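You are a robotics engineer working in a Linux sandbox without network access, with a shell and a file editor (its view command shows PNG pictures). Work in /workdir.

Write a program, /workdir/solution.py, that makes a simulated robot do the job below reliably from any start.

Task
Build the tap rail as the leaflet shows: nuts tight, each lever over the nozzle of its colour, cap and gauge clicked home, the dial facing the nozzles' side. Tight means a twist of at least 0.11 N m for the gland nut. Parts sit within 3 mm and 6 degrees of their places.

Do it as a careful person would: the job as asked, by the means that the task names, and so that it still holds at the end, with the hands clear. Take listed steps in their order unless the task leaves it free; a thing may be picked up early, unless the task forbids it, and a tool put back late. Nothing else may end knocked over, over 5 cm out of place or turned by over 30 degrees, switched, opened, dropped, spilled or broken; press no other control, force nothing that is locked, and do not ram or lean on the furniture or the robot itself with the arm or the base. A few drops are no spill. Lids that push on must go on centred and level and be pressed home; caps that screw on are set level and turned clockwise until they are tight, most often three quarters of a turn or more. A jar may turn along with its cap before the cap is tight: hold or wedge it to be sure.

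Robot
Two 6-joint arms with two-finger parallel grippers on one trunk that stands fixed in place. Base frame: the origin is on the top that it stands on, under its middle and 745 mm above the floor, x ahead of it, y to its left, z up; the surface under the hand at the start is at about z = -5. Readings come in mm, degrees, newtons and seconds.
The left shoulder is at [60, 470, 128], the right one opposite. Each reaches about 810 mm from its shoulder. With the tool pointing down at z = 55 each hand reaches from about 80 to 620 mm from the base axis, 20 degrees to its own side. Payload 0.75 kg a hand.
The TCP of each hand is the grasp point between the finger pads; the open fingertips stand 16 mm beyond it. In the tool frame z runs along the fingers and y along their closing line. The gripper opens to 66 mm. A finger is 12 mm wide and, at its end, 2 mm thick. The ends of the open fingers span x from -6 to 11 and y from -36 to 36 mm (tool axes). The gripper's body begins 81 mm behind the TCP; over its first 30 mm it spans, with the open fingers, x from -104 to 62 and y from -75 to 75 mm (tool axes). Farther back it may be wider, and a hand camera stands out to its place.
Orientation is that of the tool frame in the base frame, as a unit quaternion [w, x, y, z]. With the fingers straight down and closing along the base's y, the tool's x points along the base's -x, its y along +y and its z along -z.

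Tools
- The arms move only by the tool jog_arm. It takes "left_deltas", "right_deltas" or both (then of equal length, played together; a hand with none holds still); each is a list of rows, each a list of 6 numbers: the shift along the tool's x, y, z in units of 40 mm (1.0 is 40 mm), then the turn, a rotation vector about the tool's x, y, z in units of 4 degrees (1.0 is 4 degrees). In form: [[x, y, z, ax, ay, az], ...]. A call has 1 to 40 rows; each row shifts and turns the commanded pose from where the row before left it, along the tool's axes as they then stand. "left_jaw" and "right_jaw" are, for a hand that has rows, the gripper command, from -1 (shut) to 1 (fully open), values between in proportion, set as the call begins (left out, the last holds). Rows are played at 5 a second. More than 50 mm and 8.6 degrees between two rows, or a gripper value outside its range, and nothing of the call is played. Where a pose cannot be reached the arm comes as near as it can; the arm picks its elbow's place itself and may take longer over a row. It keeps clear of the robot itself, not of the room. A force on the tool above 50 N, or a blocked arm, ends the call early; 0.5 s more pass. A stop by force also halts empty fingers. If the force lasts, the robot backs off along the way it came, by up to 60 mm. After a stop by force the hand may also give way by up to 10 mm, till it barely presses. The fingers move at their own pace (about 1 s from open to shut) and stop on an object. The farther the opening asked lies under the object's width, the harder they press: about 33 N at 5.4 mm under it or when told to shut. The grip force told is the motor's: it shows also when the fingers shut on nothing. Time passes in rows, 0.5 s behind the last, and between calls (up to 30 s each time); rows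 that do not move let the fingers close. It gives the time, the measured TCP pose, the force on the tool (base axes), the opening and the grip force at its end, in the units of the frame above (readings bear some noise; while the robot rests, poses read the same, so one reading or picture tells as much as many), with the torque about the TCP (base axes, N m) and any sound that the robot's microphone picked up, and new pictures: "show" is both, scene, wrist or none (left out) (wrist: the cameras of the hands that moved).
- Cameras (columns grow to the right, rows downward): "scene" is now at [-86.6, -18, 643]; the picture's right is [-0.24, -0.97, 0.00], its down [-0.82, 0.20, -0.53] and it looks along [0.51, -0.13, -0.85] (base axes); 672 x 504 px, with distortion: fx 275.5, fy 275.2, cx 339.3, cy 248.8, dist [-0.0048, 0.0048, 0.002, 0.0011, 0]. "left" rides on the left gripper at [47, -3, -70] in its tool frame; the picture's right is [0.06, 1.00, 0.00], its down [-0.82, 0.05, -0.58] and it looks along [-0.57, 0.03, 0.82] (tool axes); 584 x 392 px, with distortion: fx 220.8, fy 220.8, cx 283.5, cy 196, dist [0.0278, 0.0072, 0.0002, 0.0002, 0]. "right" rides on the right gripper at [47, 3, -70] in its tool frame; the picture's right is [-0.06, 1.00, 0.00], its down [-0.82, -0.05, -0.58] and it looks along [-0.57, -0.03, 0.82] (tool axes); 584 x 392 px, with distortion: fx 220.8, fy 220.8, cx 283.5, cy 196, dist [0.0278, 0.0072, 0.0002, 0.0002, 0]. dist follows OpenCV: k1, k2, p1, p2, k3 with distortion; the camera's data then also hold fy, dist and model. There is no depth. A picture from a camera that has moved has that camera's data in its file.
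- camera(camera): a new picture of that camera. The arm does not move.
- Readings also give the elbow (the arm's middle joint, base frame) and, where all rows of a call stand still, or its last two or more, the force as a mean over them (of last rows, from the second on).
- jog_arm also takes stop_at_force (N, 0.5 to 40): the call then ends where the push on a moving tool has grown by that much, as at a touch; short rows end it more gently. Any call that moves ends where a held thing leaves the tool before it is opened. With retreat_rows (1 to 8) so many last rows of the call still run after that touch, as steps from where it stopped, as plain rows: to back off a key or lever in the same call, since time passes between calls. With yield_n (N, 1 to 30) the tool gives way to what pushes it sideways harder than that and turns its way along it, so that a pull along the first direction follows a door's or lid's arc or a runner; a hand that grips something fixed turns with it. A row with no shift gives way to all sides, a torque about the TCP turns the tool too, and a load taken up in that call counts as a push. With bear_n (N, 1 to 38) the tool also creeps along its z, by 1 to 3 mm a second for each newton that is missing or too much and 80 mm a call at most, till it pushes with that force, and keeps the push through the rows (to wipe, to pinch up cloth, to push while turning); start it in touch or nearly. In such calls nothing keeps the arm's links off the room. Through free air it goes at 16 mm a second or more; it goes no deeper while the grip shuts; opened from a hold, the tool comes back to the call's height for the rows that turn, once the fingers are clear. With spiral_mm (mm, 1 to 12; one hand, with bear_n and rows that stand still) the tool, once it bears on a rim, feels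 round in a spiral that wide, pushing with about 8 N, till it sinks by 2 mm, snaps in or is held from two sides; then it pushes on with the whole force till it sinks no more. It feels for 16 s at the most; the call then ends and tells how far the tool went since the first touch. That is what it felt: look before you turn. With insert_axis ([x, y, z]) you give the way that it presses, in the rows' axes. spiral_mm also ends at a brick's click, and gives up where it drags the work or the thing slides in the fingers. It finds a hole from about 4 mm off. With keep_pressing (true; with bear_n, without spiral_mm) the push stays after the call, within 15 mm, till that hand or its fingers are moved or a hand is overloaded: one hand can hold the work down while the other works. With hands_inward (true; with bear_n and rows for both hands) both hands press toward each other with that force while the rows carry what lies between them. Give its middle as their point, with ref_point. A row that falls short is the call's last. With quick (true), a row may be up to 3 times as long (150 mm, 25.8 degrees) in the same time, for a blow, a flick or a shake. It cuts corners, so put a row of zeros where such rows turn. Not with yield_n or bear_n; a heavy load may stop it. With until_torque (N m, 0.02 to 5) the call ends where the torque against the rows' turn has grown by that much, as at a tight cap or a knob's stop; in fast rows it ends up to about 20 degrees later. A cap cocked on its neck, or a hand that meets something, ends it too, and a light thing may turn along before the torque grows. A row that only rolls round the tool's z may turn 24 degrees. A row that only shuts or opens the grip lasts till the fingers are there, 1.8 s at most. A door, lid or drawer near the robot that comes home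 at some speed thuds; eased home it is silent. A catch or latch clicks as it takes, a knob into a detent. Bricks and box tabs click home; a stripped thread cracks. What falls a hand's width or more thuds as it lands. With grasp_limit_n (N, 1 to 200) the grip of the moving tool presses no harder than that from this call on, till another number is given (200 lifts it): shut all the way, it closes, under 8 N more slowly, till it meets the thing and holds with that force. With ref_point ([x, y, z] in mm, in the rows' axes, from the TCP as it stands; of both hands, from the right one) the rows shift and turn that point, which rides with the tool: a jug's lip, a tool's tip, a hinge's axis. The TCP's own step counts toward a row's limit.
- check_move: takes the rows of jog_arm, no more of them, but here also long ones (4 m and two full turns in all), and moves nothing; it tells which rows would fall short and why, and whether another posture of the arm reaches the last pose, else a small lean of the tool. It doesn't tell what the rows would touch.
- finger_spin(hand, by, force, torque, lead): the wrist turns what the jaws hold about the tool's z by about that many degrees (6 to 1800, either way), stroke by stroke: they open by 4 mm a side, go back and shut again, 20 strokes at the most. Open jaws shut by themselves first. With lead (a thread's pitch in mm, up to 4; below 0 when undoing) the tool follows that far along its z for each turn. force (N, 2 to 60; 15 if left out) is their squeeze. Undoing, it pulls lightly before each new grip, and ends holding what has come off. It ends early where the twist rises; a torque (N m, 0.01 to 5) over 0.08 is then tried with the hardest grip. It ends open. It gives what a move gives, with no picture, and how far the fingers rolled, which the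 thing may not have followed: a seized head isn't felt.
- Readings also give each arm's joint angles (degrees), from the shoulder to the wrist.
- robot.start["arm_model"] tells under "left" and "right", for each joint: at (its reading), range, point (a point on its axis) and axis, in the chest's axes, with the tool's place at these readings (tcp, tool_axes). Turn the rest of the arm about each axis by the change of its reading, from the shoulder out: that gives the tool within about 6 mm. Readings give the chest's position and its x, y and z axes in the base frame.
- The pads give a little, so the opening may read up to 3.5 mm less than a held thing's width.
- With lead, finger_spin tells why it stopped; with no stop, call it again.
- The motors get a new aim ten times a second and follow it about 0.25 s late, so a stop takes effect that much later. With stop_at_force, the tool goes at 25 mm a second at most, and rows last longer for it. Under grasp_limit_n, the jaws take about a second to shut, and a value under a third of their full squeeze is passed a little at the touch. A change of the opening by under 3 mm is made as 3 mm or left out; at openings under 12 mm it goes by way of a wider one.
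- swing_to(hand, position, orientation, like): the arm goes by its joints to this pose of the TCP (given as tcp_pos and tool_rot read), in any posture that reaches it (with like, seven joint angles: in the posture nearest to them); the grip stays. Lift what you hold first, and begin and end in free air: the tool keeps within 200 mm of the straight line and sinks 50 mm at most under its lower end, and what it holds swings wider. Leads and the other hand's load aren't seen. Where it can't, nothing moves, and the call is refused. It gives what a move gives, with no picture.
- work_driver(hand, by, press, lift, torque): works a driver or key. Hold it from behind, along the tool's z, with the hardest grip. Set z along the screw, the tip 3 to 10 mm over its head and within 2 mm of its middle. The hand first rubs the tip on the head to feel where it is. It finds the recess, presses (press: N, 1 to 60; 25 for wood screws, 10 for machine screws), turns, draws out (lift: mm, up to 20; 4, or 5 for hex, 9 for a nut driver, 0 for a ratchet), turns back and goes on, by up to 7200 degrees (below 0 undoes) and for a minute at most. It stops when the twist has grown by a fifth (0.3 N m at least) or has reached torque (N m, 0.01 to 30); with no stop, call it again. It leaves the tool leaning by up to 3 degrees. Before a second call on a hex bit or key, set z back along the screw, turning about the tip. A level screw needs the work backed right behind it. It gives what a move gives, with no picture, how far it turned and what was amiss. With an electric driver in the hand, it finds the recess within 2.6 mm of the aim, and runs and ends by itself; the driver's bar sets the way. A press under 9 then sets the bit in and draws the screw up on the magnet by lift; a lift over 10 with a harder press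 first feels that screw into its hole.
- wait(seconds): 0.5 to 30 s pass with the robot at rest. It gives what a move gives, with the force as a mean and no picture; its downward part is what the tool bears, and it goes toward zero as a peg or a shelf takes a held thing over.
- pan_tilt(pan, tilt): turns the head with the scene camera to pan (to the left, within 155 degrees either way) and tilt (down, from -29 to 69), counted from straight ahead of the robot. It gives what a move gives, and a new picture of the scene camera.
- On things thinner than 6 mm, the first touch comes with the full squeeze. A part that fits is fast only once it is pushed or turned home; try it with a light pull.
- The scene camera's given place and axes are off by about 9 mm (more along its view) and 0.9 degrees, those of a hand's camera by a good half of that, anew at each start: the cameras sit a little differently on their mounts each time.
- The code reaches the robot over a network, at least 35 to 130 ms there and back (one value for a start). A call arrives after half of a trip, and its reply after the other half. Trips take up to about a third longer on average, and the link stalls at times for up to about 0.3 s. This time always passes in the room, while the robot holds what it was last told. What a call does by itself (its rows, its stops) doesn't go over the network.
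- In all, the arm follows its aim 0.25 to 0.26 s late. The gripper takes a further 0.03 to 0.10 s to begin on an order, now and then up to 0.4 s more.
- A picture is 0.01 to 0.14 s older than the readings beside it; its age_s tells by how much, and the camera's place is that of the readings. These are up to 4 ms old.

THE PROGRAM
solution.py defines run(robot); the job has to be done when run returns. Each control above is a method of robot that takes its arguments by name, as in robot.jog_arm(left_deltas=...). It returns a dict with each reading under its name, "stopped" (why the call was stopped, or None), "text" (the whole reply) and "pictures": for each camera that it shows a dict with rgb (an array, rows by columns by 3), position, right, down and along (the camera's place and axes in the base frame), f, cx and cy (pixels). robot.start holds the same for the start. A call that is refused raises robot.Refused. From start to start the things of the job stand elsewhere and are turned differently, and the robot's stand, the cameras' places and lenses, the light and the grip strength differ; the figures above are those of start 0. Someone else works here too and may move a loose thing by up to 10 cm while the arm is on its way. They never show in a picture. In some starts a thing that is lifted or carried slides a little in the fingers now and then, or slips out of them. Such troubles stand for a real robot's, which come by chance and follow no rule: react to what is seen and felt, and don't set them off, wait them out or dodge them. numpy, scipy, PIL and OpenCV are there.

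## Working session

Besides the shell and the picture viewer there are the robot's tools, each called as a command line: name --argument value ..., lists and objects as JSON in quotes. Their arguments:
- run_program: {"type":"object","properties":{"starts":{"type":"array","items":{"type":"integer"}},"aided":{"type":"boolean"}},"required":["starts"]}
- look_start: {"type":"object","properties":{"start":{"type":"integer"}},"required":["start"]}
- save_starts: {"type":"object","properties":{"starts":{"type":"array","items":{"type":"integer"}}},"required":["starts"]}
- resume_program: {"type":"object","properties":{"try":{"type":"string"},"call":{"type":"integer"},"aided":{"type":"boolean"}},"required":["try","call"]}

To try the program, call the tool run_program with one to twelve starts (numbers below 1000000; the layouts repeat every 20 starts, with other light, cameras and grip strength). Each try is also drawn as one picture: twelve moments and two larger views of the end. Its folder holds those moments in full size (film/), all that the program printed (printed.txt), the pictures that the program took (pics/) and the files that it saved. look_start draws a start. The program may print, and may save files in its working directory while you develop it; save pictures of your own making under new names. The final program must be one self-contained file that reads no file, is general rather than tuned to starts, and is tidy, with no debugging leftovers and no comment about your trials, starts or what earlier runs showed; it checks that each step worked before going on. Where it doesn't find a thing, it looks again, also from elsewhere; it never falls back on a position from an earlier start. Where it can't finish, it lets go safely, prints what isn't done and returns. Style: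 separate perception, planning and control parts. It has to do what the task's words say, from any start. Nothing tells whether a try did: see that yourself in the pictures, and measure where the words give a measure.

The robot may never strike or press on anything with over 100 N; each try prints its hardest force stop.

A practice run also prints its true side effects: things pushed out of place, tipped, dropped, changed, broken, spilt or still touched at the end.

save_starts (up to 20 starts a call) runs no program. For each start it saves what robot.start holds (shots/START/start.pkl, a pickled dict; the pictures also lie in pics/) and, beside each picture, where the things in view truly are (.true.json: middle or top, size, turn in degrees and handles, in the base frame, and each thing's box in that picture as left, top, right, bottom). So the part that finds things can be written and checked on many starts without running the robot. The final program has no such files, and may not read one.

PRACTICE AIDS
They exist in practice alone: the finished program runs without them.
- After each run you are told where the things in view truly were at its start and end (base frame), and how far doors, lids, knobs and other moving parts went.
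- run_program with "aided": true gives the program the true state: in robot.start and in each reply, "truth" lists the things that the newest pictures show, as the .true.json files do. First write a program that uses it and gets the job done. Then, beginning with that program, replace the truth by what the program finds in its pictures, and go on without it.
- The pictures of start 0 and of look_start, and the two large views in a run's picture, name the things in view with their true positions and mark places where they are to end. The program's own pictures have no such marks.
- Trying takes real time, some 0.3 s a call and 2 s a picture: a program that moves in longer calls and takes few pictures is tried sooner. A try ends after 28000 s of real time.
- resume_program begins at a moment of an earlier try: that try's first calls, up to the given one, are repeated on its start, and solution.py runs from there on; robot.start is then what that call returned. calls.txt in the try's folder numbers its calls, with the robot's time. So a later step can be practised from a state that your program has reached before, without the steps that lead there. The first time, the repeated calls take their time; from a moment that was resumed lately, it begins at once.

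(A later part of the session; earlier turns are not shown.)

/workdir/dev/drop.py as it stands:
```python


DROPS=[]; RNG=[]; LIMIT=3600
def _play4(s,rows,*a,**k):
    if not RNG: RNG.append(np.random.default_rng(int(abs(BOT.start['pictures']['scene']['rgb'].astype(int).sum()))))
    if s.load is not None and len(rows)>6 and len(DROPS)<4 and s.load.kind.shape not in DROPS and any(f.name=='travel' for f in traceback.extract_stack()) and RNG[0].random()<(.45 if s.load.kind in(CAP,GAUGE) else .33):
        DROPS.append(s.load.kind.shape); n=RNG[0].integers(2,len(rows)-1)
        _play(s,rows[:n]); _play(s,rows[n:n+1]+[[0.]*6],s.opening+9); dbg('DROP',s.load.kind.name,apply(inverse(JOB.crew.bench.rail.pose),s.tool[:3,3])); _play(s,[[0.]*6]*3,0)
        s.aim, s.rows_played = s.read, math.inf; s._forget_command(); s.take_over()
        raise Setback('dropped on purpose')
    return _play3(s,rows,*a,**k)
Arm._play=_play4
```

run_program --starts '[124,158,140,147,150,153]' --aided true

```text
start 124: the program ran to its end; ended at 3017 s after 1170 calls; force stops 0; side effects: none; picture: runs/038_start124/film.png
truly, at the start (base frame, mm): tap rail middle [286.0, 80.0, 19.0], turned 32.0 degrees; taper plug middle [363.0, 402.0, 29.0], turned -54.0 degrees; red tap lever middle [205.0, -348.0, 1.0], turned -20.0 degrees; taper plug middle [322.0, 313.0, 29.0], turned -120.0 degrees; yellow tap lever middle [189.0, -204.0, 9.0], turned 70.0 degrees; taper plug middle [142.0, 295.0, 2.0], turned 87.0 degrees; blue tap lever middle [307.0, -168.0, 9.0], turned -60.0 degrees; gland nut middle [299.0, 425.0, 6.0], turned -37.0 degrees; gland nut middle [406.0, 231.0, 5.0], turned 23.0 degrees; gland nut middle [237.0, 270.0, 9.0], turned 126.0 degrees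; blanking cap middle [227.0, 417.0, 12.0], turned 135.0 degrees; pressure gauge middle [321.0, -336.0, 13.0], turned -155.0 degrees; tap rail parts board middle [297.0, 318.0, 5.0], turned -97.0 degrees; tap rail parts board middle [236.0, -232.0, 4.0], turned -102.0 degrees; tap rail leaflet middle [534.0, 6.0, 125.0], turned -97.0 degrees
truly, at the end (base frame, mm): tap rail middle [286.0, 80.0, 19.0], turned 32.0 degrees; taper plug middle [342.0, 115.0, 48.0], turned 31.0 degrees; red tap lever middle [240.0, 30.0, 70.0], turned 32.0 degrees; taper plug middle [230.0, 45.0, 48.0], turned -148.0 degrees; yellow tap lever middle [296.0, 64.0, 70.0], turned 31.0 degrees; taper plug middle [286.0, 80.0, 48.0], turned -149.0 degrees; blue tap lever middle [351.0, 99.0, 70.0], turned 31.0 degrees; gland nut middle [342.0, 115.0, 45.0], turned -123.0 degrees; gland nut middle [230.0, 45.0, 45.0], turned -9.0 degrees; gland nut middle [286.0, 80.0, 45.0], turned 116.0 degrees; blanking cap middle [184.0, 19.0, 48.0], turned -69.0 degrees; pressure gauge middle [388.0, 143.0, 59.0], turned 31.0 degrees; tap rail parts board middle [297.0, 318.0, 5.0], turned -97.0 degrees; tap rail parts board middle [236.0, -232.0, 4.0], turned -102.0 degrees
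Not done: blanking cap, clicked home

start 158: the program ran to its end; ended at 985 s after 304 calls; force stops 0; side effects: tp plug1 is still touched; picture: runs/038_start158/film.png
truly, at the start (base frame, mm): tap rail middle [203.0, -6.0, 24.0], turned -131.0 degrees; taper plug middle [292.0, 287.0, 35.0], turned 11.0 degrees; red tap lever middle [169.0, -345.0, 14.0], turned -110.0 degrees; taper plug middle [330.0, 332.0, 35.0], turned 52.0 degrees; yellow tap lever middle [168.0, -189.0, 14.0], turned 115.0 degrees; taper plug middle [368.0, 240.0, 35.0], turned 73.0 degrees; blue tap lever middle [245.0, -204.0, 14.0], turned -157.0 degrees; gland nut middle [189.0, 283.0, 11.0], turned 87.0 degrees; gland nut middle [428.0, 302.0, 12.0], turned 78.0 degrees; gland nut middle [279.0, 175.0, 12.0], turned 87.0 degrees; blanking cap middle [217.0, 330.0, 18.0], turned 161.0 degrees; pressure gauge middle [293.0, -340.0, 18.0], turned -117.0 degrees; tap rail parts board middle [308.0, 278.0, 10.0], turned -98.0 degrees; tap rail leaflet middle [525.0, 20.0, 130.0], turned -96.0 degrees; tap rail parts board middle [229.0, -276.0, 10.0], turned -98.0 degrees
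truly, at the end (base frame, mm): tap rail middle [203.0, -6.0, 24.0], turned -131.0 degrees; taper plug middle [203.0, -6.0, 54.0], turned 50.0 degrees; red tap lever middle [169.0, -345.0, 14.0], turned -110.0 degrees; taper plug middle [0.0, 596.0, 135.0], turned -113.0 degrees; yellow tap lever middle [168.0, -189.0, 14.0], turned 115.0 degrees; taper plug middle [247.0, 43.0, 54.0], turned 48.0 degrees; blue tap lever middle [245.0, -204.0, 14.0], turned -157.0 degrees; gland nut middle [189.0, 283.0, 11.0], turned 87.0 degrees; gland nut middle [428.0, 302.0, 12.0], turned 78.0 degrees; gland nut middle [279.0, 175.0, 12.0], turned 87.0 degrees; blanking cap middle [217.0, 330.0, 18.0], turned 161.0 degrees; pressure gauge middle [293.0, -340.0, 18.0], turned -117.0 degrees; tap rail parts board middle [229.0, -276.0, 10.0], turned -98.0 degrees
Not done: plug of the blue tap; nut of the red tap, tight; nut of the yellow tap, tight; nut of the blue tap, tight; red lever over its nozzle; yellow lever over its nozzle; blue lever over its nozzle; blanking cap, clicked home; pressure gauge, clicked home

start 140: the program ran to its end; ended at 3616 s after 1247 calls; force stops 0; side effects: tp nut0 on the floor; picture: runs/038_start140/film.png
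truly, at the start (base frame, mm): tap rail middle [255.0, -63.0, 22.0], turned 158.0 degrees; taper plug middle [369.0, 226.0, 32.0], turned 14.0 degrees; red tap lever middle [239.0, -352.0, 12.0], turned 134.0 degrees; taper plug middle [187.0, 124.0, 32.0], turned -41.0 degrees; yellow tap lever middle [336.0, -438.0, 11.0], turned 45.0 degrees; taper plug middle [358.0, 332.0, 22.0], turned -125.0 degrees; blue tap lever middle [303.0, -324.0, 12.0], turned -6.0 degrees; gland nut middle [357.0, 129.0, 12.0], turned 130.0 degrees; gland nut middle [246.0, 317.0, 12.0], turned -12.0 degrees; gland nut middle [265.0, 168.0, 12.0], turned -83.0 degrees; blanking cap middle [198.0, 294.0, 15.0], turned 74.0 degrees; pressure gauge middle [282.0, -255.0, 16.0], turned 65.0 degrees; tap rail leaflet middle [528.0, -64.0, 127.0], turned -87.0 degrees; tap rail parts board middle [274.0, -347.0, 7.0], turned -75.0 degrees; tap rail parts board middle [260.0, 221.0, 8.0], turned -89.0 degrees
truly, at the end (base frame, mm): tap rail middle [255.0, -63.0, 22.0], turned 158.0 degrees; taper plug middle [255.0, -63.0, 51.0], turned -22.0 degrees; red tap lever middle [323.0, -71.0, 73.0], turned 158.0 degrees; taper plug middle [317.0, -88.0, 51.0], turned -21.0 degrees; yellow tap lever middle [262.0, -46.0, 73.0], turned 158.0 degrees; taper plug middle [194.0, -39.0, 51.0], turned -20.0 degrees; blue tap lever middle [316.0, -320.0, 12.0], turned -7.0 degrees; gland nut middle [317.0, -87.0, 48.0], turned -49.0 degrees; gland nut middle [255.0, -63.0, 48.0], turned -177.0 degrees; blanking cap middle [367.0, -107.0, 38.0], turned 57.0 degrees; pressure gauge middle [144.0, -19.0, 62.0], turned 159.0 degrees; tap rail parts board middle [277.0, -342.0, 7.0], turned -75.0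 degrees; tap rail parts board middle [260.0, 221.0, 8.0], turned -89.0 degrees
Not done: nut of the blue tap, tight; blue lever over its nozzle

start 147: the program ran to its end; ended at 1536 s after 718 calls; force stops 0; side effects: none; picture: runs/038_start147/film.png
truly, at the start (base frame, mm): tap rail middle [329.0, -65.0, 23.0], turned -97.0 degrees; taper plug middle [413.0, 177.0, 33.0], turned -180.0 degrees; red tap lever middle [365.0, -416.0, 13.0], turned 156.0 degrees; taper plug middle [479.0, 225.0, 5.0], turned -90.0 degrees; yellow tap lever middle [437.0, -411.0, 10.0], turned 40.0 degrees; taper plug middle [400.0, 218.0, 33.0], turned -54.0 degrees; blue tap lever middle [406.0, -272.0, 13.0], turned -66.0 degrees; gland nut middle [291.0, 295.0, 13.0], turned -13.0 degrees; gland nut middle [213.0, 212.0, 9.0], turned -104.0 degrees; gland nut middle [303.0, 167.0, 13.0], turned -33.0 degrees; blanking cap middle [238.0, 319.0, 16.0], turned -93.0 degrees; pressure gauge middle [235.0, -279.0, 17.0], turned 2.0 degrees; tap rail parts board middle [331.0, 220.0, 9.0], turned -91.0 degrees; tap rail parts board middle [319.0, -340.0, 8.0], turned -91.0 degrees; tap rail leaflet middle [578.0, -55.0, 128.0], turned -85.0 degrees
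truly, at the end (base frame, mm): tap rail middle [329.0, -65.0, 23.0], turned -97.0 degrees; taper plug middle [329.0, -65.0, 52.0], turned 83.0 degrees; red tap lever middle [319.0, 2.0, 74.0], turned -96.0 degrees; taper plug middle [320.0, -131.0, 52.0], turned -96.0 degrees; yellow tap lever middle [311.0, -63.0, 74.0], turned -97.0 degrees; taper plug middle [337.0, 1.0, 52.0], turned -96.0 degrees; blue tap lever middle [303.0, -128.0, 74.0], turned -96.0 degrees; gland nut middle [337.0, 0.0, 49.0], turned -55.0 degrees; gland nut middle [329.0, -65.0, 49.0], turned -29.0 degrees; gland nut middle [320.0, -131.0, 49.0], turned 51.0 degrees; blanking cap middle [344.0, 54.0, 39.0], turned -168.0 degrees; pressure gauge middle [314.0, -185.0, 63.0], turned -97.0 degrees; tap rail parts board middle [319.0, -340.0, 8.0], turned -91.0 degrees; tap rail parts board middle [331.0, 220.0, 9.0], turned -91.0 degrees
The tap rail is built.

start 150: the program ran to its end; ended at 1548 s after 728 calls; force stops 0; side effects: none; picture: runs/038_start150/film.png
truly, at the start (base frame, mm): tap rail middle [240.0, -13.0, 22.0], turned -145.0 degrees; taper plug middle [323.0, 316.0, 33.0], turned 158.0 degrees; red tap lever middle [220.0, -227.0, 12.0], turned -21.0 degrees; taper plug middle [352.0, 107.0, 5.0], turned 11.0 degrees; yellow tap lever middle [409.0, -388.0, 12.0], turned -56.0 degrees; taper plug middle [209.0, 239.0, 33.0], turned 87.0 degrees; blue tap lever middle [406.0, -274.0, 12.0], turned -74.0 degrees; gland nut middle [189.0, 346.0, 10.0], turned -74.0 degrees; gland nut middle [117.0, 207.0, 9.0], turned -165.0 degrees; gland nut middle [265.0, 207.0, 12.0], turned 180.0 degrees; blanking cap middle [123.0, 289.0,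 15.0], turned -109.0 degrees; pressure gauge middle [278.0, -417.0, 16.0], turned -148.0 degrees; tap rail leaflet middle [523.0, 46.0, 128.0], turned -86.0 degrees; tap rail parts board middle [231.0, 245.0, 8.0], turned -82.0 degrees; tap rail parts board middle [305.0, -306.0, 8.0], turned -81.0 degrees
truly, at the end (base frame, mm): tap rail middle [240.0, -13.0, 22.0], turned -145.0 degrees; taper plug middle [240.0, -13.0, 52.0], turned 34.0 degrees; red tap lever middle [284.0, 40.0, 74.0], turned -146.0 degrees; taper plug middle [185.0, -51.0, 52.0], turned 35.0 degrees; yellow tap lever middle [230.0, 1.0, 74.0], turned -146.0 degrees; blue tap lever middle [175.0, -36.0, 74.0], turned -145.0 degrees; gland nut middle [240.0, -13.0, 48.0], turned -157.0 degrees; gland nut middle [294.0, 25.0, 48.0], turned -115.0 degrees; gland nut middle [186.0, -50.0, 48.0], turned -177.0 degrees; blanking cap middle [339.0, 56.0, 38.0], turned -102.0 degrees; pressure gauge middle [141.0, -81.0, 62.0], turned -146.0 degrees; tap rail parts board middle [305.0, -306.0, 8.0], turned -81.0 degrees; tap rail parts board middle [231.0, 244.0, 8.0], turned -82.0 degrees
The tap rail is built.

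start 153: the program ran to its end; ended at 1251 s after 608 calls; force stops 0; side effects: none; picture: runs/038_start153/film.png
truly, at the start (base frame, mm): tap rail middle [250.0, -24.0, 20.0], turned -121.0 degrees; taper plug middle [246.0, 401.0, 2.0], turned -157.0 degrees; red tap lever middle [448.0, -221.0, 10.0], turned -97.0 degrees; taper plug middle [311.0, 304.0, 30.0], turned 154.0 degrees; yellow tap lever middle [351.0, -216.0, 10.0], turned -142.0 degrees; taper plug middle [216.0, 238.0, 30.0], turned -15.0 degrees; blue tap lever middle [397.0, -344.0, 10.0], turned -130.0 degrees; gland nut middle [194.0, 302.0, 10.0], turned 179.0 degrees; gland nut middle [363.0, 197.0, 7.0], turned 103.0 degrees; gland nut middle [189.0, 140.0, 10.0], turned -104.0 degrees; blanking cap middle [90.0, 252.0, 3.0], turned 43.0 degrees; pressure gauge middle [464.0, -320.0, 14.0], turned -137.0 degrees; tap rail parts board middle [230.0, 246.0, 6.0], turned -77.0 degrees; tap rail leaflet middle [556.0, 23.0, 125.0], turned -74.0 degrees; tap rail parts board middle [367.0, -283.0, 5.0], turned -81.0 degrees
truly, at the end (base frame, mm): tap rail middle [250.0, -23.0, 20.0], turned -121.0 degrees; taper plug middle [216.0, -80.0, 49.0], turned 58.0 degrees; red tap lever middle [269.0, 42.0, 71.0], turned -121.0 degrees; taper plug middle [285.0, 33.0, 49.0], turned 59.0 degrees; yellow tap lever middle [234.0, -14.0, 71.0], turned -121.0 degrees; taper plug middle [250.0, -23.0, 49.0], turned 59.0 degrees; blue tap lever middle [201.0, -71.0, 71.0], turned -122.0 degrees; gland nut middle [284.0, 33.0, 46.0], turned 176.0 degrees; gland nut middle [216.0, -80.0, 46.0], turned -91.0 degrees; gland nut middle [250.0, -23.0, 46.0], turned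 -99.0 degrees; blanking cap middle [312.0, 79.0, 36.0], turned 72.0 degrees; pressure gauge middle [188.0, -126.0, 60.0], turned -120.0 degrees; tap rail parts board middle [230.0, 246.0, 6.0], turned -77.0 degrees; tap rail parts board middle [368.0, -283.0, 5.0], turned -81.0 degrees
The tap rail is built.
```

```bash
cd /workdir/dev && ./S 38 158 110 200 "low\|stroke\|more\|base s\|reached\|identify" | cut -c1-200 | head -40
```

```text
117 hop 0 -0.15
120 inspect taper plug q 0.81 79 [0.3 0.2 0.0 0.5 -0.4 -173.0] yaw-124 tilt1 T[-1.9 -1.0 1.6] yaw50 tilt0
120 sits taper plug [0.1 0.1 0.1 0.7 -0.2 6.9]
120 ===== plug of the blue tap real 487 cpu 128 sim 372.9
120 MOVE taper plug [232.0 544.1 5.1] left hold (0 0 36) tilts 2 1 open 28 to [298.3 432.0 4.3] table cost 12.68 cpu 133
121 locate taper plug q 0.76 130 [-0.1 0.2 0.6 0.0 0.1 0.5] yaw-180 tilt87 T[-0.3 -1.6 1.6] yaw97 tilt86
122 locate taper plug q 0.77 145 [0.1 1.0 -0.9 0.0 0.2 0.0] yaw-180 tilt87 T[-0.3 -2.5 2.5] yaw97 tilt86
127   ! jog_arm stopped in row 7 (left hand): the held thing left the tool; the commanded pose is now the measured one
127 plug of the blue tap: stopped in row 7 (left hand): the held thing left the tool; the commanded pose is now the measured one
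128 plug of the blue tap: the taper plug slipped out of the fingers
128 SETBACK lose < check_grip < free_hand < advance < do
131 check seat taper plug (0.02)
138 found taper plug q 0.60 91 [25.1 582.0 6.7] yaw53 tilt86 T[-0.6 -3.7 -1.5] yaw-122 tilt87
138 MOVE taper plug [11.5 591.6 7.8] left hold (0 0 36) tilts 46 40 open 28 to [161.7 -54.9 24.8] seat cost 10.32 cpu 144
139 locate taper plug q 0.63 108 [-1.9 -2.3 -2.7 0.0 -0.1 0.3] yaw53 tilt87 T[1.4 -1.3 1.3] yaw-122 tilt87
140 locate taper plug q 0.66 146 [0.3 -0.6 -0.4 0.1 -0.1 -0.1] yaw53 tilt87 T[1.0 -0.8 1.7] yaw-122 tilt87
145 in hand taper plug q 0.72 161 [-2.6 -0.3 2.7 -0.3 -5.6 -0.8] yaw50 tilt80 T[1.4 -1.2 2.3] yaw-115 tilt80
146 plug of the blue tap: no free way for the left arm
146 SETBACK travel < look_from < insert < set_in < bring < advance < do
148 plug of the blue tap: no free way for the left arm
148 SETBACK travel < look_from < put < put_away < free_hand < advance < do
150 plug of the blue tap: no free way for the left arm
150 SETBACK travel < look_from < put < put_away < free_hand < advance < do
151 plug of the blue tap: no free way for the left arm
151 SETBACK travel < look_from < put < put_away < free_hand < advance < do
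152 plug of the blue tap: no free way for the left arm
152 SETBACK travel < look_from < put < put_away < free_hand < advance < do
153 plug of the blue tap: no free way for the left arm
153 SETBACK travel < look_from < put < put_away < free_hand < advance < do
154 plug of the blue tap: no free way for the left arm
154 SETBACK travel < look_from < put < put_away < free_hand < advance < do
155 plug of the blue tap: no free way for the left arm
155 SETBACK travel < look_from < put < put_away < free_hand < advance < do
155 ===== plug of the blue tap real 590 cpu 164 sim 480.5
156 plug of the blue tap: no free way for the left arm
156 SETBACK travel < look_from < put < put_away < free_hand < advance < do
157 plug of the blue tap: no free way for the left arm
157 SETBACK travel < look_from < put < put_away < free_hand < advance < do
158 plug of the blue tap: no free way for the left arm
158 SETBACK travel < look_from < put < put_away < free_hand < advance < do
```

```bash
cd /workdir/dev && grep -n "DROP\|blanking cap, c\|MOVE blank\|found blank\|check seat bl" ../runs/038_start124/log.txt | cut -d: -f2- | cut -c1-170 | head -30; echo; grep "DROP\|nut of the blue" ../runs/038_start140/log.txt | cut -c1-170 | head -20
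```

```text
55 found blanking cap q 0.72 186 [226.7 418.2 0.8] yaw2 tilt0 T[0.3 -1.2 1.8] yaw135 tilt0
90 DROP taper plug [219.7 182.7 139.1]
530 DROP red lever [-32.2 -109.5 143.9]
648 ===== blanking cap, clicked home real 1467 cpu 286 sim 1371.6
648 MOVE blanking cap [226.7 418.2 8.7] left hold (0 0 9) tilts 0 0 open 38.20 to [185.8 16.1 24.9] seat cost 0.09 cpu 286
657 DROP blanking cap [-120.6 -1.9 94.7]
659 blanking cap, clicked home: dropped on purpose
660 blanking cap, clicked home: the blanking cap slipped out of the fingers
662 check seat blanking cap (-0.05)
668 found blanking cap q 0.60 137 [160.8 87.7 2.0] yaw-132 tilt89 T[-0.8 -0.5 0.8] yaw-132 tilt90
668 MOVE blanking cap [166.7 82.5 2.2] right hold (0 0 9) tilts 17 18 open 38.20 to [271.7 -50.6 1.9] table cost 14.11 cpu 299
686 blanking cap, clicked home: the blanking cap is no longer where it was
689 check seat blanking cap (-0.02)
695 found blanking cap q 0.53 89 [296.3 -51.1 -2.1] yaw-64 tilt90 T[-0.9 -1.8 5.0] yaw-150 tilt90
695 MOVE blanking cap [289.2 -54.5 -2.0] right hold (0 0 9) tilts 45 45 open 38.20 to [185.8 16.1 24.9] seat cost 11.11 cpu 310
750 blanking cap, clicked home: the blanking cap is not in its seat
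752 check seat blanking cap (0.39)
850 blanking cap, clicked home: no blanking cap is to be found
850 ===== blanking cap, clicked home real 1964 cpu 404 sim 1948.8
852 check seat blanking cap (0.52)
856 blanking cap, clicked home: the blanking cap is not in its seat
858 check seat blanking cap (0.42)
957 blanking cap, clicked home: no blanking cap is to be found
967 DROP pressure gauge [-145.5 -308.6 87.1]
1079 check seat blanking cap (0.36)
1167 blanking cap, clicked home: no blanking cap is to be found
1169 Not done: blanking cap, clicked home

120 DROP taper plug [0.9 -263.0 138.0]
254 DROP gland nut [-1.4 1.4 124.1]
423 ===== nut of the blue tap, tight real 1073 cpu 207 sim 1001.9
423 nut of the blue tap, tight: the gland nut can't be taken as it seems to lie
503 nut of the blue tap, tight: no gland nut is to be found
503 ===== nut of the blue tap, tight real 1314 cpu 283 sim 1278.7
559 nut of the blue tap, tight: the gland nut can't be taken as it seems to lie
607 nut of the blue tap, tight: the gland nut can't be taken as it seems to lie
683 nut of the blue tap, tight: no gland nut is to be found
756 DROP blanking cap [70.8 -279.3 108.1]
823 DROP pressure gauge [-178.6 230.0 138.1]
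968 nut of the blue tap, tight: the gland nut can't be taken as it seems to lie
1016 nut of the blue tap, tight: the gland nut can't be taken as it seems to lie
1063 nut of the blue tap, tight: the gland nut can't be taken as it seems to lie
1111 nut of the blue tap, tight: the gland nut can't be taken as it seems to lie
1148 nut of the blue tap, tight: the gland nut can't be taken as it seems to lie
1195 nut of the blue tap, tight: the gland nut can't be taken as it seems to lie
1244 nut of the blue tap, tight: the gland nut can't be taken as it seems to lie
1246 Not done: nut of the blue tap, tight; blue lever over its nozzle
```

```bash
cd /workdir && wc -l src/*.py dev/dbg.py dev/drop.py && cat dev/build.sh && cat src/90_job.py
```

```text
    10 src/00_head.py
    82 src/10_geometry.py
   133 src/20_shape.py
   163 src/25_models.py
   116 src/27_kinds.py
   103 src/30_linkage.py
   263 src/40_view.py
   110 src/45_survey.py
   135 src/50_bench.py
   255 src/55_parts.py
    89 src/60_paths.py
   201 src/65_grips.py
   196 src/70_arm.py
   273 src/80_crew.py
   334 src/85_hands.py
   205 src/90_job.py
   123 dev/dbg.py
    12 dev/drop.py
  2803 total
#!/bin/sh
# build.sh [extra dev files]
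cd /workdir; cat src/*.py > solution.py
for f in "$@"; do cat dev/$f >> solution.py; done
python -c "import ast;ast.parse(open('/workdir/solution.py').read())" && wc -l solution.py


# ----------------------------------------------------------------------------
# The job.
# ----------------------------------------------------------------------------

Step = collections.namedtuple("Step", "name seat under")


def leaflet_steps(rail, levers):
    """The steps in the leaflet's order; each names the step whose part must be in place under its own."""
    plugs, nuts, handles = [], [], []
    for x, lever in zip(BOSSES, levers):
        tap = lever.name.replace("lever", "tap")
        plugs.append(Step(f"plug of the {tap}", Seat(PLUG, rail, x, 0, BOSS_TOP, 29, 2.0), None))
        nuts.append(Step(f"nut of the {tap}, tight", Seat(NUT, rail, x, 0, 75.3, 49, 1.4), plugs[-1]))
        handles.append(Step(f"{lever.name} over its nozzle", Seat(lever, rail, x, 0, 83, 72, 0.9), nuts[-1]))
    cap = Step("blanking cap, clicked home", Seat(CAP, rail, SPIGOT, 0, SPIGOT_TOP, 34, 1.0), None)
    gauge = Step("pressure gauge, clicked home", Seat(GAUGE, rail, SOCKET, 0, SOCKET_TOP, 30, 1.0), None)
    return [*plugs, *nuts, *handles, cap, gauge]


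class Job:
    """Builds the tap rail step by step, and checks each step before it goes on."""

    SETBACKS = 10

    def __init__(self, robot):
        self.crew = Crew(robot)
        self.lookout, self.handler = None, None
        self.steps, self.done = [], set()

    def prepare(self):
        """Calibrates the arms, finds all things, and reads the nozzles' colours."""
        self.lookout, self.crew.bench, views = Lookout(self.crew), None, []
        for arm in self.crew.arms.values():
            arm.calibration.values[:] = 0
            self.crew.park(arm)
        self.lookout.look_with_head()
        for side in "right", "left":
            views = self.lookout.calibrate(self.crew.arms[side])
            self.lookout.survey_board(self.crew.arms[side])
        bench = self.crew.bench
        for kind in list(bench.missing().elements()):
            if kind in bench.missing():
                self.lookout.search(kind)
        self.steps = leaflet_steps(bench.rail, nozzle_colours(views, bench.rail))
        self.handler = Handler(self.crew, self.lookout)

    def part_in(self, seat):
        return next((part for part in self.crew.bench.parts if part.seat is seat), None)

    def targets(self, step):
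        """The poses in which the step's part may go in, and the cost of each."""
        seat = step.seat
        if seat.kind in LEVERS:
            plug = self.part_in(step.under.under.seat)
            return [seat.pose(plug.seat.error(plug)[5])], 0.0
        angles = range(0, 360, 10 if seat.kind is PLUG else 15) if seat.kind.round else [0]
        return [seat.pose(angle) for angle in angles], [2.5 * (seat.kind is PLUG and angle % 180 != 0) for angle in angles]

    def choose_move(self, step):
        """The loose part that is best brought to the step's seat, and its first move."""
        seat, bench = step.seat, self.crew.bench
        if not bench.spare(seat.kind) or any(part.kind is seat.kind for part in bench.lost):
            self.lookout.search(seat.kind)
        loose = bench.spare(seat.kind)
        if not loose:
            raise Hopeless(f"no {seat.kind.name} is to be found")
        in_the_way = [part for part in loose if RAIL.clearance(apply(inverse(bench.rail.pose), part.middle)) < 30]
        targets, extras = self.targets(step)
        plans = [(self.crew.planner(part).first_move(part.pose, targets, seat, extras), part) for part in loose]
        if not any(move for move, _ in plans):
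            self.handler.lose(loose[0], "can't be taken as it seems to lie")
        return min((plan for plan in plans if plan[0]), key=lambda plan: (plan[1] not in in_the_way, plan[0].cost))

    def bring(self, step):
        """Makes one move that brings a loose part nearer to the step's seat, or into it."""
        bench, (move, part) = self.crew.bench, self.choose_move(step)
        dbg_move(part, move)
        with bench.trying(part.pose @ move.tool):
            arm = self.handler.pick(part, move)
        with bench.trying(move.target @ move.tool):
            if move.seat is None:
                spin = heading((move.tool @ part.grasp)[:3, 0]) * part.kind.round
                self.handler.put(arm, move.target @ turn(Z, spin))
            else:
                self.set_in(step, arm, move.seat, move.target)

    def set_in(self, step, arm, seat, target):
        """Sets the arm's load into the step's seat or a holder, and lets go of it."""
        part, planner, rise = arm.load, self.crew.planner(arm.load), seat.rim - seat.home + 6
        if seat is step.seat and not planner.manages(arm.side, part, target, rise):
            targets, extras = self.targets(step)
            target = planner.best_target(arm.side, part, targets, rise, extras)
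            if target is None:
                raise Setback(f"the {part.kind.name} can't go in as it is held")
        yaw = heading(target[:3, 1]) - heading(seat.pose()[:3, 1])
        reckoned = self.handler.insert(arm, seat, yaw)
        if seat.kind in LEVERS:
            self.handler.square(arm, reckoned @ turn(Z, -yaw))
        self.handler.leave(arm)

    def settle(self, part):
        """Does the next thing that a part in its seat needs; tells whether it needed nothing."""
        part.fast |= part.kind in (CAP, GAUGE) and self.crew.link.clicked
        _, _, height, _, _, yaw = part.seat.error(part)
        askew = abs(yaw) > (12.0 if part.kind.round else 3.0 if part.fast else 1.2) + 0.6 * part.adjustments
        proud = part.kind in LEVERS and height > 2.3 + 0.4 * part.adjustments
        if part.fast and (part.kind is not GAUGE or not askew):
            return True
        if not part.fast and not part.seat.holds(part):
            part.seat = None
        elif part.kind is NUT:
            self.handler.screw_down(part)
        elif part.kind is CAP or part.kind is GAUGE and part.adjustments > 1 and not askew:
            self.handler.press(part)
        elif part.kind is GAUGE or askew or proud:
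            self.handler.align(part, click=part.kind is GAUGE and not part.fast)
        else:
            return True
        return False

    def advance(self, step, look):
        """Does the next thing that a step needs, after a look at its seat if asked; tells whether it is done."""
        for arm in self.crew.arms.values():
            self.handler.free_hand(arm)
        if look and step.seat.kind in self.crew.bench.missing():
            for seat in step.seat, self.crew.bench.gauge_holder:
                if seat.kind is step.seat.kind and self.part_in(seat) is None:
                    self.lookout.check_seat(seat)
        part = self.part_in(step.seat)
        if part is not None:
            if look:
                self.handler.inspect(part)
            return self.settle(part)
        if step.seat.kind in LEVERS:
            plug = self.part_in(step.under.under.seat)
            if look:
                self.handler.inspect(plug)
            if abs(plug.seat.error(plug)[5]) > 12 + 4 * plug.adjustments:
                self.handler.align(plug)
                return False
        self.bring(step)
        return False

    def do(self, step):
        """Works at a step through its setbacks; tells whether it got done."""
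        setbacks, look, strayed = 0, True, False
        self.crew.bench.failed_grips, self.crew.link.clicked = [], False
        for _ in range(2 * self.SETBACKS):
            try:
                if strayed:
                    self.lookout.find_landmarks()
                if self.advance(step, look):
                    return True
                look = strayed = False
            except Setback as setback:
                print(f"{step.name}: {setback}")
                dbg_setback()
                setbacks, look, strayed = setbacks + 1, True, isinstance(setback, Strayed)
                if setbacks == self.SETBACKS or isinstance(setback, Hopeless):
                    break
        return False

    def attempt(self, step):
        self.done.discard(step)
        if (step.under is None or step.under in self.done) and self.do(step):
            self.done.add(step)

    def build(self):
        """Goes through the leaflet's stages, then checks what can still be seen and mends what is amiss."""
        for _, stage in itertools.groupby(self.steps, key=lambda step: step.seat.kind.shape):
            for step in 2 * list(stage):
                if step not in self.done:
                    dbg_checkpoint(self, step.name, False)
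                    self.attempt(step)
        for step in self.steps:
            if step not in self.done or step.seat.kind not in (PLUG, NUT):
                self.attempt(step)

    def finish(self):
        """Lets go, takes the hands clear, and tells how far the job has got."""
        for arm, _ in itertools.product(self.crew.arms.values(), range(3)):
            with contextlib.suppress(Setback):
                if self.handler is not None:
                    self.handler.free_hand(arm)
                if arm is self.crew.busy:
                    self.crew.park(arm)
        undone = [step.name for step in self.steps if step not in self.done] if self.steps else ["all steps"]
        print("Not done: " + "; ".join(undone) if undone else "The tap rail is built.")


def run(robot):
    job = Job(robot)
    try:
        for _ in range(3):
            try:
                job.prepare()
                break
            except Setback as setback:
                print(f"looking around: {setback}")
        job.build()
    finally:
        job.finish()
```

```bash
cd /workdir && cat src/85_hands.py
```

```text
class Handler:
    """Picks parts up, carries them, and sets, turns and presses them into place."""

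    TIPS = FINGERTIP * Z
    HOPS = [(0, 0)] * 2 + [(radius * math.cos(angle), radius * math.sin(angle))
                           for radius, count in ((1.0, 6), (1.9, 8)) for angle in np.arange(count) * 2 * np.pi / count]

    def __init__(self, crew, lookout):
        self.crew, self.lookout, self.bench = crew, lookout, crew.bench

    def lose(self, part, how):
        self.bench.forget(part)
        raise Setback(f"the {part.kind.name} {how}")

    def sight_base(self, base, view, held=None):
        """Finds the rail or a board in a close view. Returns the map from the bench to the arm's reckoning."""
        shape = self.bench.assembly(base)
        found = fit(shape, [view], base.pose, spread([2, 2, 2, 0.4, 0.4, 0.5]), NEAR, held)
        if found.support < 0.55:
            other = find_near(shape, view, base.pose, 15, clutter=held)
            if other.support > max(found.support + 0.1, 0.55):
                found = other
        dbg_fit("base", shape, view, found, base.pose)
        if found.support < (0.4 if held is None else 0.33):
            raise Strayed("the rail or a board is no longer where it was")
        self.bench.move(base, found.pose)
        return found.pose @ inverse(base.pose)

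    def anchor(self, view, part):
        """The view with its camera's pose corrected by what stands around a part."""
        if part.seat is None:
            return anchored(view, self.bench.obstacles(part))
        return view.seen_from(inverse(self.sight_base(part.seat.base, view)) @ view.pose)

    def locate(self, part, view):
        """Corrects a part's pose by a close view. Returns its pose as the arm that took the view reckons it."""
        true_view = self.anchor(view, part)
        found = find_seated(part, [true_view], self.bench) if part.seat else refind(part, true_view, self.bench)
        dbg_part("locate", part, true_view, found)
        if found.quality > (0.42 if part.seat is None else 0.6):
            part.pose = found.pose
        elif part.seat is None:
            self.lose(part, "is no longer where it was")
        return view.pose @ inverse(true_view.pose) @ part.pose

    def inspect(self, part, views=()):
        """Finds how a part sits in its seat, from more sides if the first view leaves a doubt."""
        seen, found = [], None
        for view in itertools.islice(itertools.chain(views, self.lookout.close_views(part.middle + 15 * Z)), 3):
            seen.append(self.anchor(view, part))
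            found = find_seated(part, seen, self.bench)
            dbg_part("inspect", part, seen[-1], found)
            if found.quality > 0.4:
                part.pose = found.pose
            telling = part.kind not in LEVERS or angle_between(view.eye - part.middle, Z) > 22
            if found.quality > 0.62 and telling and part.seat.holds(part):
                break
        dbg("sits", part.kind.name, part.seat.error(part))
        if found is not None and found.quality <= 0.4 and not self.bench.captive(part):
            self.lose(part, "is not in its seat")

    def reach(self, part, move):
        """Brings the open fingers around a part, looking on the way in."""
        arm, tool = self.crew.arms[move.side], part.pose @ move.tool
        view = self.crew.look_from(arm, tool @ shift(0, 0, -STANDOFF), move.opening)
        for last_look in False, True:
            before, seen = part.pose, self.locate(part, view)
            spin = rotation_vector(inverse(before) @ part.pose)[2]
            if angle_between(before[:3, 2], part.pose[:3, 2]) > 9 or abs(spin) > 40 and not part.kind.round:
                raise Setback(f"the {part.kind.name} lies otherwise than it seemed")
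            grip = turn(Z, -spin * part.kind.round) @ inverse(before) @ tool
            tool = part.pose @ grip
            if not last_look:
                view = arm.view(arm.slide(seen @ grip @ shift(0, 0, -26), rest=1, show="wrist"))
        for back in 13, 5, 0:
            arm.correct(self.TIPS, height=True)
            arm.slide(seen @ grip @ shift(0, 0, -back), 10)
        arm.steer(self.TIPS, 1.0)
        dbg_arm("reached", arm)
        return arm, seen

    def grasp(self, part, move):
        arm, seen = self.reach(part, move)
        arm.grip(0)
        if not -5 < arm.opening - move.hold.width < 3:
            dbg_arm("gripped", arm)
            self.withdraw(arm, move.opening)
            if part.seat is None:
                self.bench.forget(part)
            raise Setback(f"the {part.kind.name} didn't come between the fingers as planned")
        part.hold, part.grasp, arm.load = move.hold, squared_up(inverse(arm.tool) @ seen, move.hold), part
        return arm, seen

    @staticmethod
    def withdraw(arm, opening, **options):
        """Opens the fingers and draws them back the way they came."""
        arm.relax()
        if arm.load is not None:
            arm.load.pose, arm.load = arm.tool @ arm.load.grasp, None
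        arm.grip(min(opening, FULL_OPENING))
        return arm.slide(arm.linkage.tool(arm.goal) @ shift(0, 0, -STANDOFF), rest=1, **options)

    def check_grip(self, arm):
        if arm.opening < 3:
            part, arm.load = arm.load, None
            part.pose = part.kind.standing(part.pose, np.r_[apply(arm.tool, self.TIPS)[:2], self.bench.table])
            self.lose(part, "slipped out of the fingers")

    def check_load(self, arm, view):
        """Finds how the part now sits in the fingers."""
        self.check_grip(arm)
        part, view = arm.load, view.seen_from(arm.calibration.mount)
        found = find_in_hand(part, view)
        dbg_part("in hand", part, view, found)
        if found.quality < 0.3:
            raise Setback(f"the {part.kind.name} has shifted in the fingers")
        part.grasp, part.pose = found.pose, arm.tool @ found.pose

    def pick(self, part, move):
        arm, _ = self.grasp(part, move)
        part.seat, part.fast, self.crew.link.clicked = None, False, False
        self.check_load(arm, arm.view(arm.slide(shift(0, 0, LIFT) @ arm.linkage.tool(arm.goal), rest=1, show="wrist")))
        return arm

    @staticmethod
    def lower(arm, target, rim=0.0, play=np.inf):
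        """Lowers the load onto a pose, centring it over the rim. Tells how far over the pose it was stopped."""
        grasp, stalls, waits = arm.load.grasp, 0, 0
        wanted, off = (arm.linkage.tool(arm.goal) @ grasp - target)[2, 3], (arm.tool @ grasp - target)[:3, 3]
        while off[2] > 1.2 and wanted > -15 and stalls < 4 and not (stalls and arm.force[2] > 14 - 3 * stalls):
            wait = rim - 1 < off[2] < rim + 4 and np.linalg.norm(off[:2]) > 0.5 * play and waits < 4 and not stalls
            wanted -= 0 if wait else 5 if 8 < off[2] < rim - 4 else 3
            arm.correct(grasp[:3, 3])
            arm.slide(shift(0, 0, wanted) @ target @ inverse(grasp), 8)
            before, off = off, (arm.tool @ grasp - target)[:3, 3]
            waits, stalls = waits + wait, (stalls + 1) * (before[2] - off[2] < 0.8 and not wait)
            dbg_step(arm, target, wanted)
        return off[2]

    def put(self, arm, target):
        """Sets the load down on the table or a board."""
        part = arm.load
        view = self.crew.look_from(arm, shift(0, 0, LIFT) @ target @ inverse(part.grasp))
        self.check_grip(arm)
        with contextlib.suppress(Setback):
            self.check_load(arm, view)
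        if not self.crew.planner(part).manages(arm.side, part, target, 10):
            raise Setback(f"the {part.kind.name} can't be set down as it is held")
        reckoned = view.pose @ inverse(self.anchor(view, part).pose) @ target
        arm.slide(shift(0, 0, 8) @ reckoned @ inverse(part.grasp))
        self.lower(arm, shift(0, 0, -1) @ reckoned)
        reply = self.withdraw(arm, part.hold.width + 10, show="wrist")
        part.pose = target
        self.locate(part, arm.view(reply))

    def take_aim(self, arm, seat, yaw, view):
        """The seat's pose as the arm reckons it, from a view of the load over it."""
        part = arm.load
        self.check_load(arm, view)
        target = self.sight_base(seat.base, view, Shape().add(part.shape, part.pose)) @ seat.pose(yaw)
        if not self.crew.planner(part).manages(arm.side, part, seat.pose(yaw), seat.rim - seat.home):
            raise Setback(f"the {part.kind.name} can't go in as it is held")
        return target

    def insert(self, arm, seat, yaw):
        """Lowers the load into a seat, trying all round it where it is stopped. Returns the seat's reckoned pose."""
        part, depth = arm.load, seat.rim - seat.home
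        view = self.crew.look_from(arm, shift(0, 0, depth + HOVER) @ seat.pose(yaw) @ inverse(part.grasp))
        target, height = self.take_aim(arm, seat, yaw, view), depth + 2
        for attempt, hop in enumerate(self.HOPS):
            aside = shift(*np.multiply(hop, seat.play), 0)
            reply = arm.slide(shift(0, 0, height + 6) @ aside @ target @ inverse(part.grasp), 10, rest=1, show="wrist")
            target = self.take_aim(arm, seat, yaw, arm.view(reply))
            height = self.lower(arm, aside @ target, min(height + 1, depth), seat.play)
            dbg("hop", attempt, height)
            if height < min(2.5 + attempt, 5):
                part.seat, part.adjustments = seat, 0
                return target
        raise Setback(f"the {part.kind.name} doesn't go into its seat")

    @staticmethod
    def square(arm, target):
        """Turns the load in its seat till it heads like the target or one of its twins."""
        arm.relax()
        centre = pose((arm.tool @ arm.load.grasp)[:3, 3])
        for _ in range(4):
            turns = [difference(target, arm.tool @ arm.load.grasp @ twin)[3:] for twin in arm.load.kind.twins]
            angle = min(turns, key=np.linalg.norm)[2]
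            if abs(angle) < 0.4:
                break
            tool = inverse(centre) @ arm.linkage.tool(arm.goal)
            tools = [centre @ turn(Z, share * angle) @ tool for share in np.linspace(0, 1, 16)[1:]]
            arm.follow(arm.linkage.joints(np.array(tools)), 20)

    def leave(self, arm):
        """Lets go of the load in its seat and looks how it sits."""
        part = arm.load
        self.inspect(part, [arm.view(self.withdraw(arm, part.hold.width + 10, show="wrist"))])

    def align(self, part, click=False):
        """Takes hold of a seated part, turns it toward its due heading, and pushes it home if it is to click."""
        yaw = part.seat.error(part)[5]
        angle = np.clip(-yaw, -95, 95)
        target = part.pose @ turn(part.pose[2, :3], angle)
        move = self.crew.planner(part).move(part.pose, [target], part.kind.fine_holds, most_roll=140)
        part.adjustments += 1
        if move is None:
            raise Setback(f"the {part.kind.name} can't be turned")
        arm, seen = self.grasp(part, move)
        target = seen @ inverse(part.pose) @ part.seat.pose(yaw + angle)
        self.check_load(arm, arm.view())
        self.square(arm, target)
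        if click and angle == -yaw:
            self.bear_down(arm)
        elif part.kind in LEVERS:
            self.lower(arm, target)
        self.leave(arm)

    def bear_down(self, arm):
        """Pushes straight down, harder and harder, till a click is heard."""
        for force in range(4, 49, 4):
            if self.crew.link.clicked or np.linalg.norm(arm.force) > 41:
                break
            arm.correct(self.TIPS)
            arm.follow([arm.goal], 6, push=np.r_[-force * Z, 0, 0, 0])
            dbg_arm(f"press {force}", arm)

    def press(self, part):
        """Presses on a seated part's top with the shut fingers."""
        top = (0, 0, part.shape.points[:, 2].max())
        move = self.crew.planner(part).move(part.pose, [part.pose], [Hold(top, None, 0, (-3,))], most_roll=30)
        part.adjustments += 1
        if move is None or part.adjustments > 6:
            raise Hopeless(f"the {part.kind.name} can't be pressed home")
        arm, _ = self.reach(part, move._replace(opening=0))
        arm.slide(shift(0, 0, -3) @ arm.linkage.tool(arm.goal), 4)
        self.bear_down(arm)
        arm.follow([arm.goal], 15)
        arm.slide(shift(0, 0, 12) @ arm.linkage.tool(arm.goal))
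        self.inspect(part, [arm.view(self.withdraw(arm, 16, show="wrist"))])

    def wrench(self, nut, grip):
        """The arm that can roll its hand farthest about a seated nut, and its first and last roll."""
        options = []
        for arm in self.crew.arms.values():
            space = Space(arm.linkage, self.crew.obstacles(arm, nut), 50)
            joints, high = (arm.linkage.joints(shift(0, 0, z) @ nut.seat.pose() @ grip) for z in (-4, 45))
            margin = min(arm.linkage.margin(np.r_[each[:5], 0]) for each in (joints, high))
            free = {roll: space.gap(np.r_[joints[:5], roll]) > 5 for roll in range(-160, 161, 10)}
            for is_free, run in itertools.groupby(free, free.get):
                first, *_, last = 2 * list(run)
                if is_free and margin > -2 and last - first >= 60:
                    options.append((last - first + 6 * min(margin, 40), arm.side, first, last))
        if not options:
            raise Hopeless("no hand can turn the gland nut")
        _, side, first, last = max(options)
        return self.crew.arms[side], first, last

    def screw_down(self, nut):
        """Turns a nut clockwise, stroke by stroke, till the wrist feels it tight."""
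        grip = pose((0, 0, 13), DOWN)
        arm, first, last = self.wrench(nut, grip)

        def posture(place):
            return np.r_[arm.linkage.joints(level(place, place[2, 3] - nut.sunk) @ grip)[:5], first]

        view = self.crew.look_from(arm, shift(0, 0, 45) @ arm.linkage.tool(posture(nut.seat.pose())), 50)
        seen = self.sight_base(self.bench.rail, view) @ nut.seat.pose()
        arm.slide(shift(0, 0, 22) @ arm.linkage.tool(posture(seen)))
        arm.correct(self.TIPS, height=True)
        for _ in range(math.ceil(1800 / (last - first))):
            arm.follow([posture(seen)], arm.STEADY)
            arm.steer(self.TIPS, 1.2)
            arm.grip(0)
            if abs(arm.opening - NUT.holds[0].width) > 5:
                break
            arm.relax()
            nut.fast = self.stroke(arm, nut, last)
            arm.relax()
            arm.grip(50)
            if nut.fast:
                break
            arm.roll(first, 110)
        self.inspect(nut, [arm.view(self.withdraw(arm, 50, show="wrist"))])
        if not nut.fast:
            raise Setback("the gland nut doesn't get tight")
        nut.pose = level(nut.seat.pose(), self.bench.table + NUT_DOWN)

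    @staticmethod
    def stroke(arm, nut, last):
        """Bears on the nut and rolls the hand on to the last roll, or till the nut is tight; tells whether it is."""
        first, free = arm.goal[5], (nut.seat.home - nut.sunk - NUT_DOWN - 0.3) / THREAD_PITCH * 360
        bearing, twists, tight = np.r_[-8 * Z, 0, 0, 0], [], False
        arm.roll(first, 20, push=bearing)
        arm.roll(np.clip(first + free, first, last), 100, push=bearing, until_torque=0.12)
        dbg_arm("stroke", arm)
        while not tight and arm.goal[5] < (last + 6 if arm.twist > 0.12 else last - 1):
            if len(twists) >= 4 and np.mean(twists[-3:]) < 0.065:
                twists.clear()
                arm.roll(last, 14, push=bearing, until_torque=0.05)
                dbg_arm("stroke slow", arm)
            else:
                arm.roll(arm.goal[5] + 1.2, 20, push=bearing)
                twists.append(arm.twist)
                tight = arm.twist >= TIGHT or sum(twists[-4:]) >= 4 * 0.8 * TIGHT
                dbg_arm("more", arm)
        nut.sunk += (arm.joints[5] - first) / 360 * THREAD_PITCH
        return tight

    def put_away(self, arm):
        """Sets the load down wherever the arm can, so that it can be taken up afresh."""
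        part = arm.load
        if apply(arm.tool @ part.grasp, part.shape.points)[:, 2].min() < self.bench.table + 90:
            arm.slide(shift(0, 0, 35) @ arm.linkage.tool(arm.goal))
        target = self.crew.planner(part).resting_place(arm.side, part, arm.tool @ part.grasp)
        if target is None:
            raise Hopeless(f"there is no room to set the {part.kind.name} down")
        with self.bench.trying(target @ inverse(part.grasp)):
            self.put(arm, target)

    def free_hand(self, arm):
        """Gets a hand empty and out of any tight spot."""
        if arm.load is None:
            space, back = self.crew.space(arm, arm.opening), arm.linkage.joints(arm.tool @ shift(0, 0, -STANDOFF))
            if arm is self.crew.busy and space.gap(arm.joints) < min(12, space.gap(back) - 2):
                self.withdraw(arm, arm.opening + 6)
        elif arm.load.seat is not None:
            self.leave(arm)
        else:
            arm.grip(0)
            self.check_grip(arm)
            self.put_away(arm)
```

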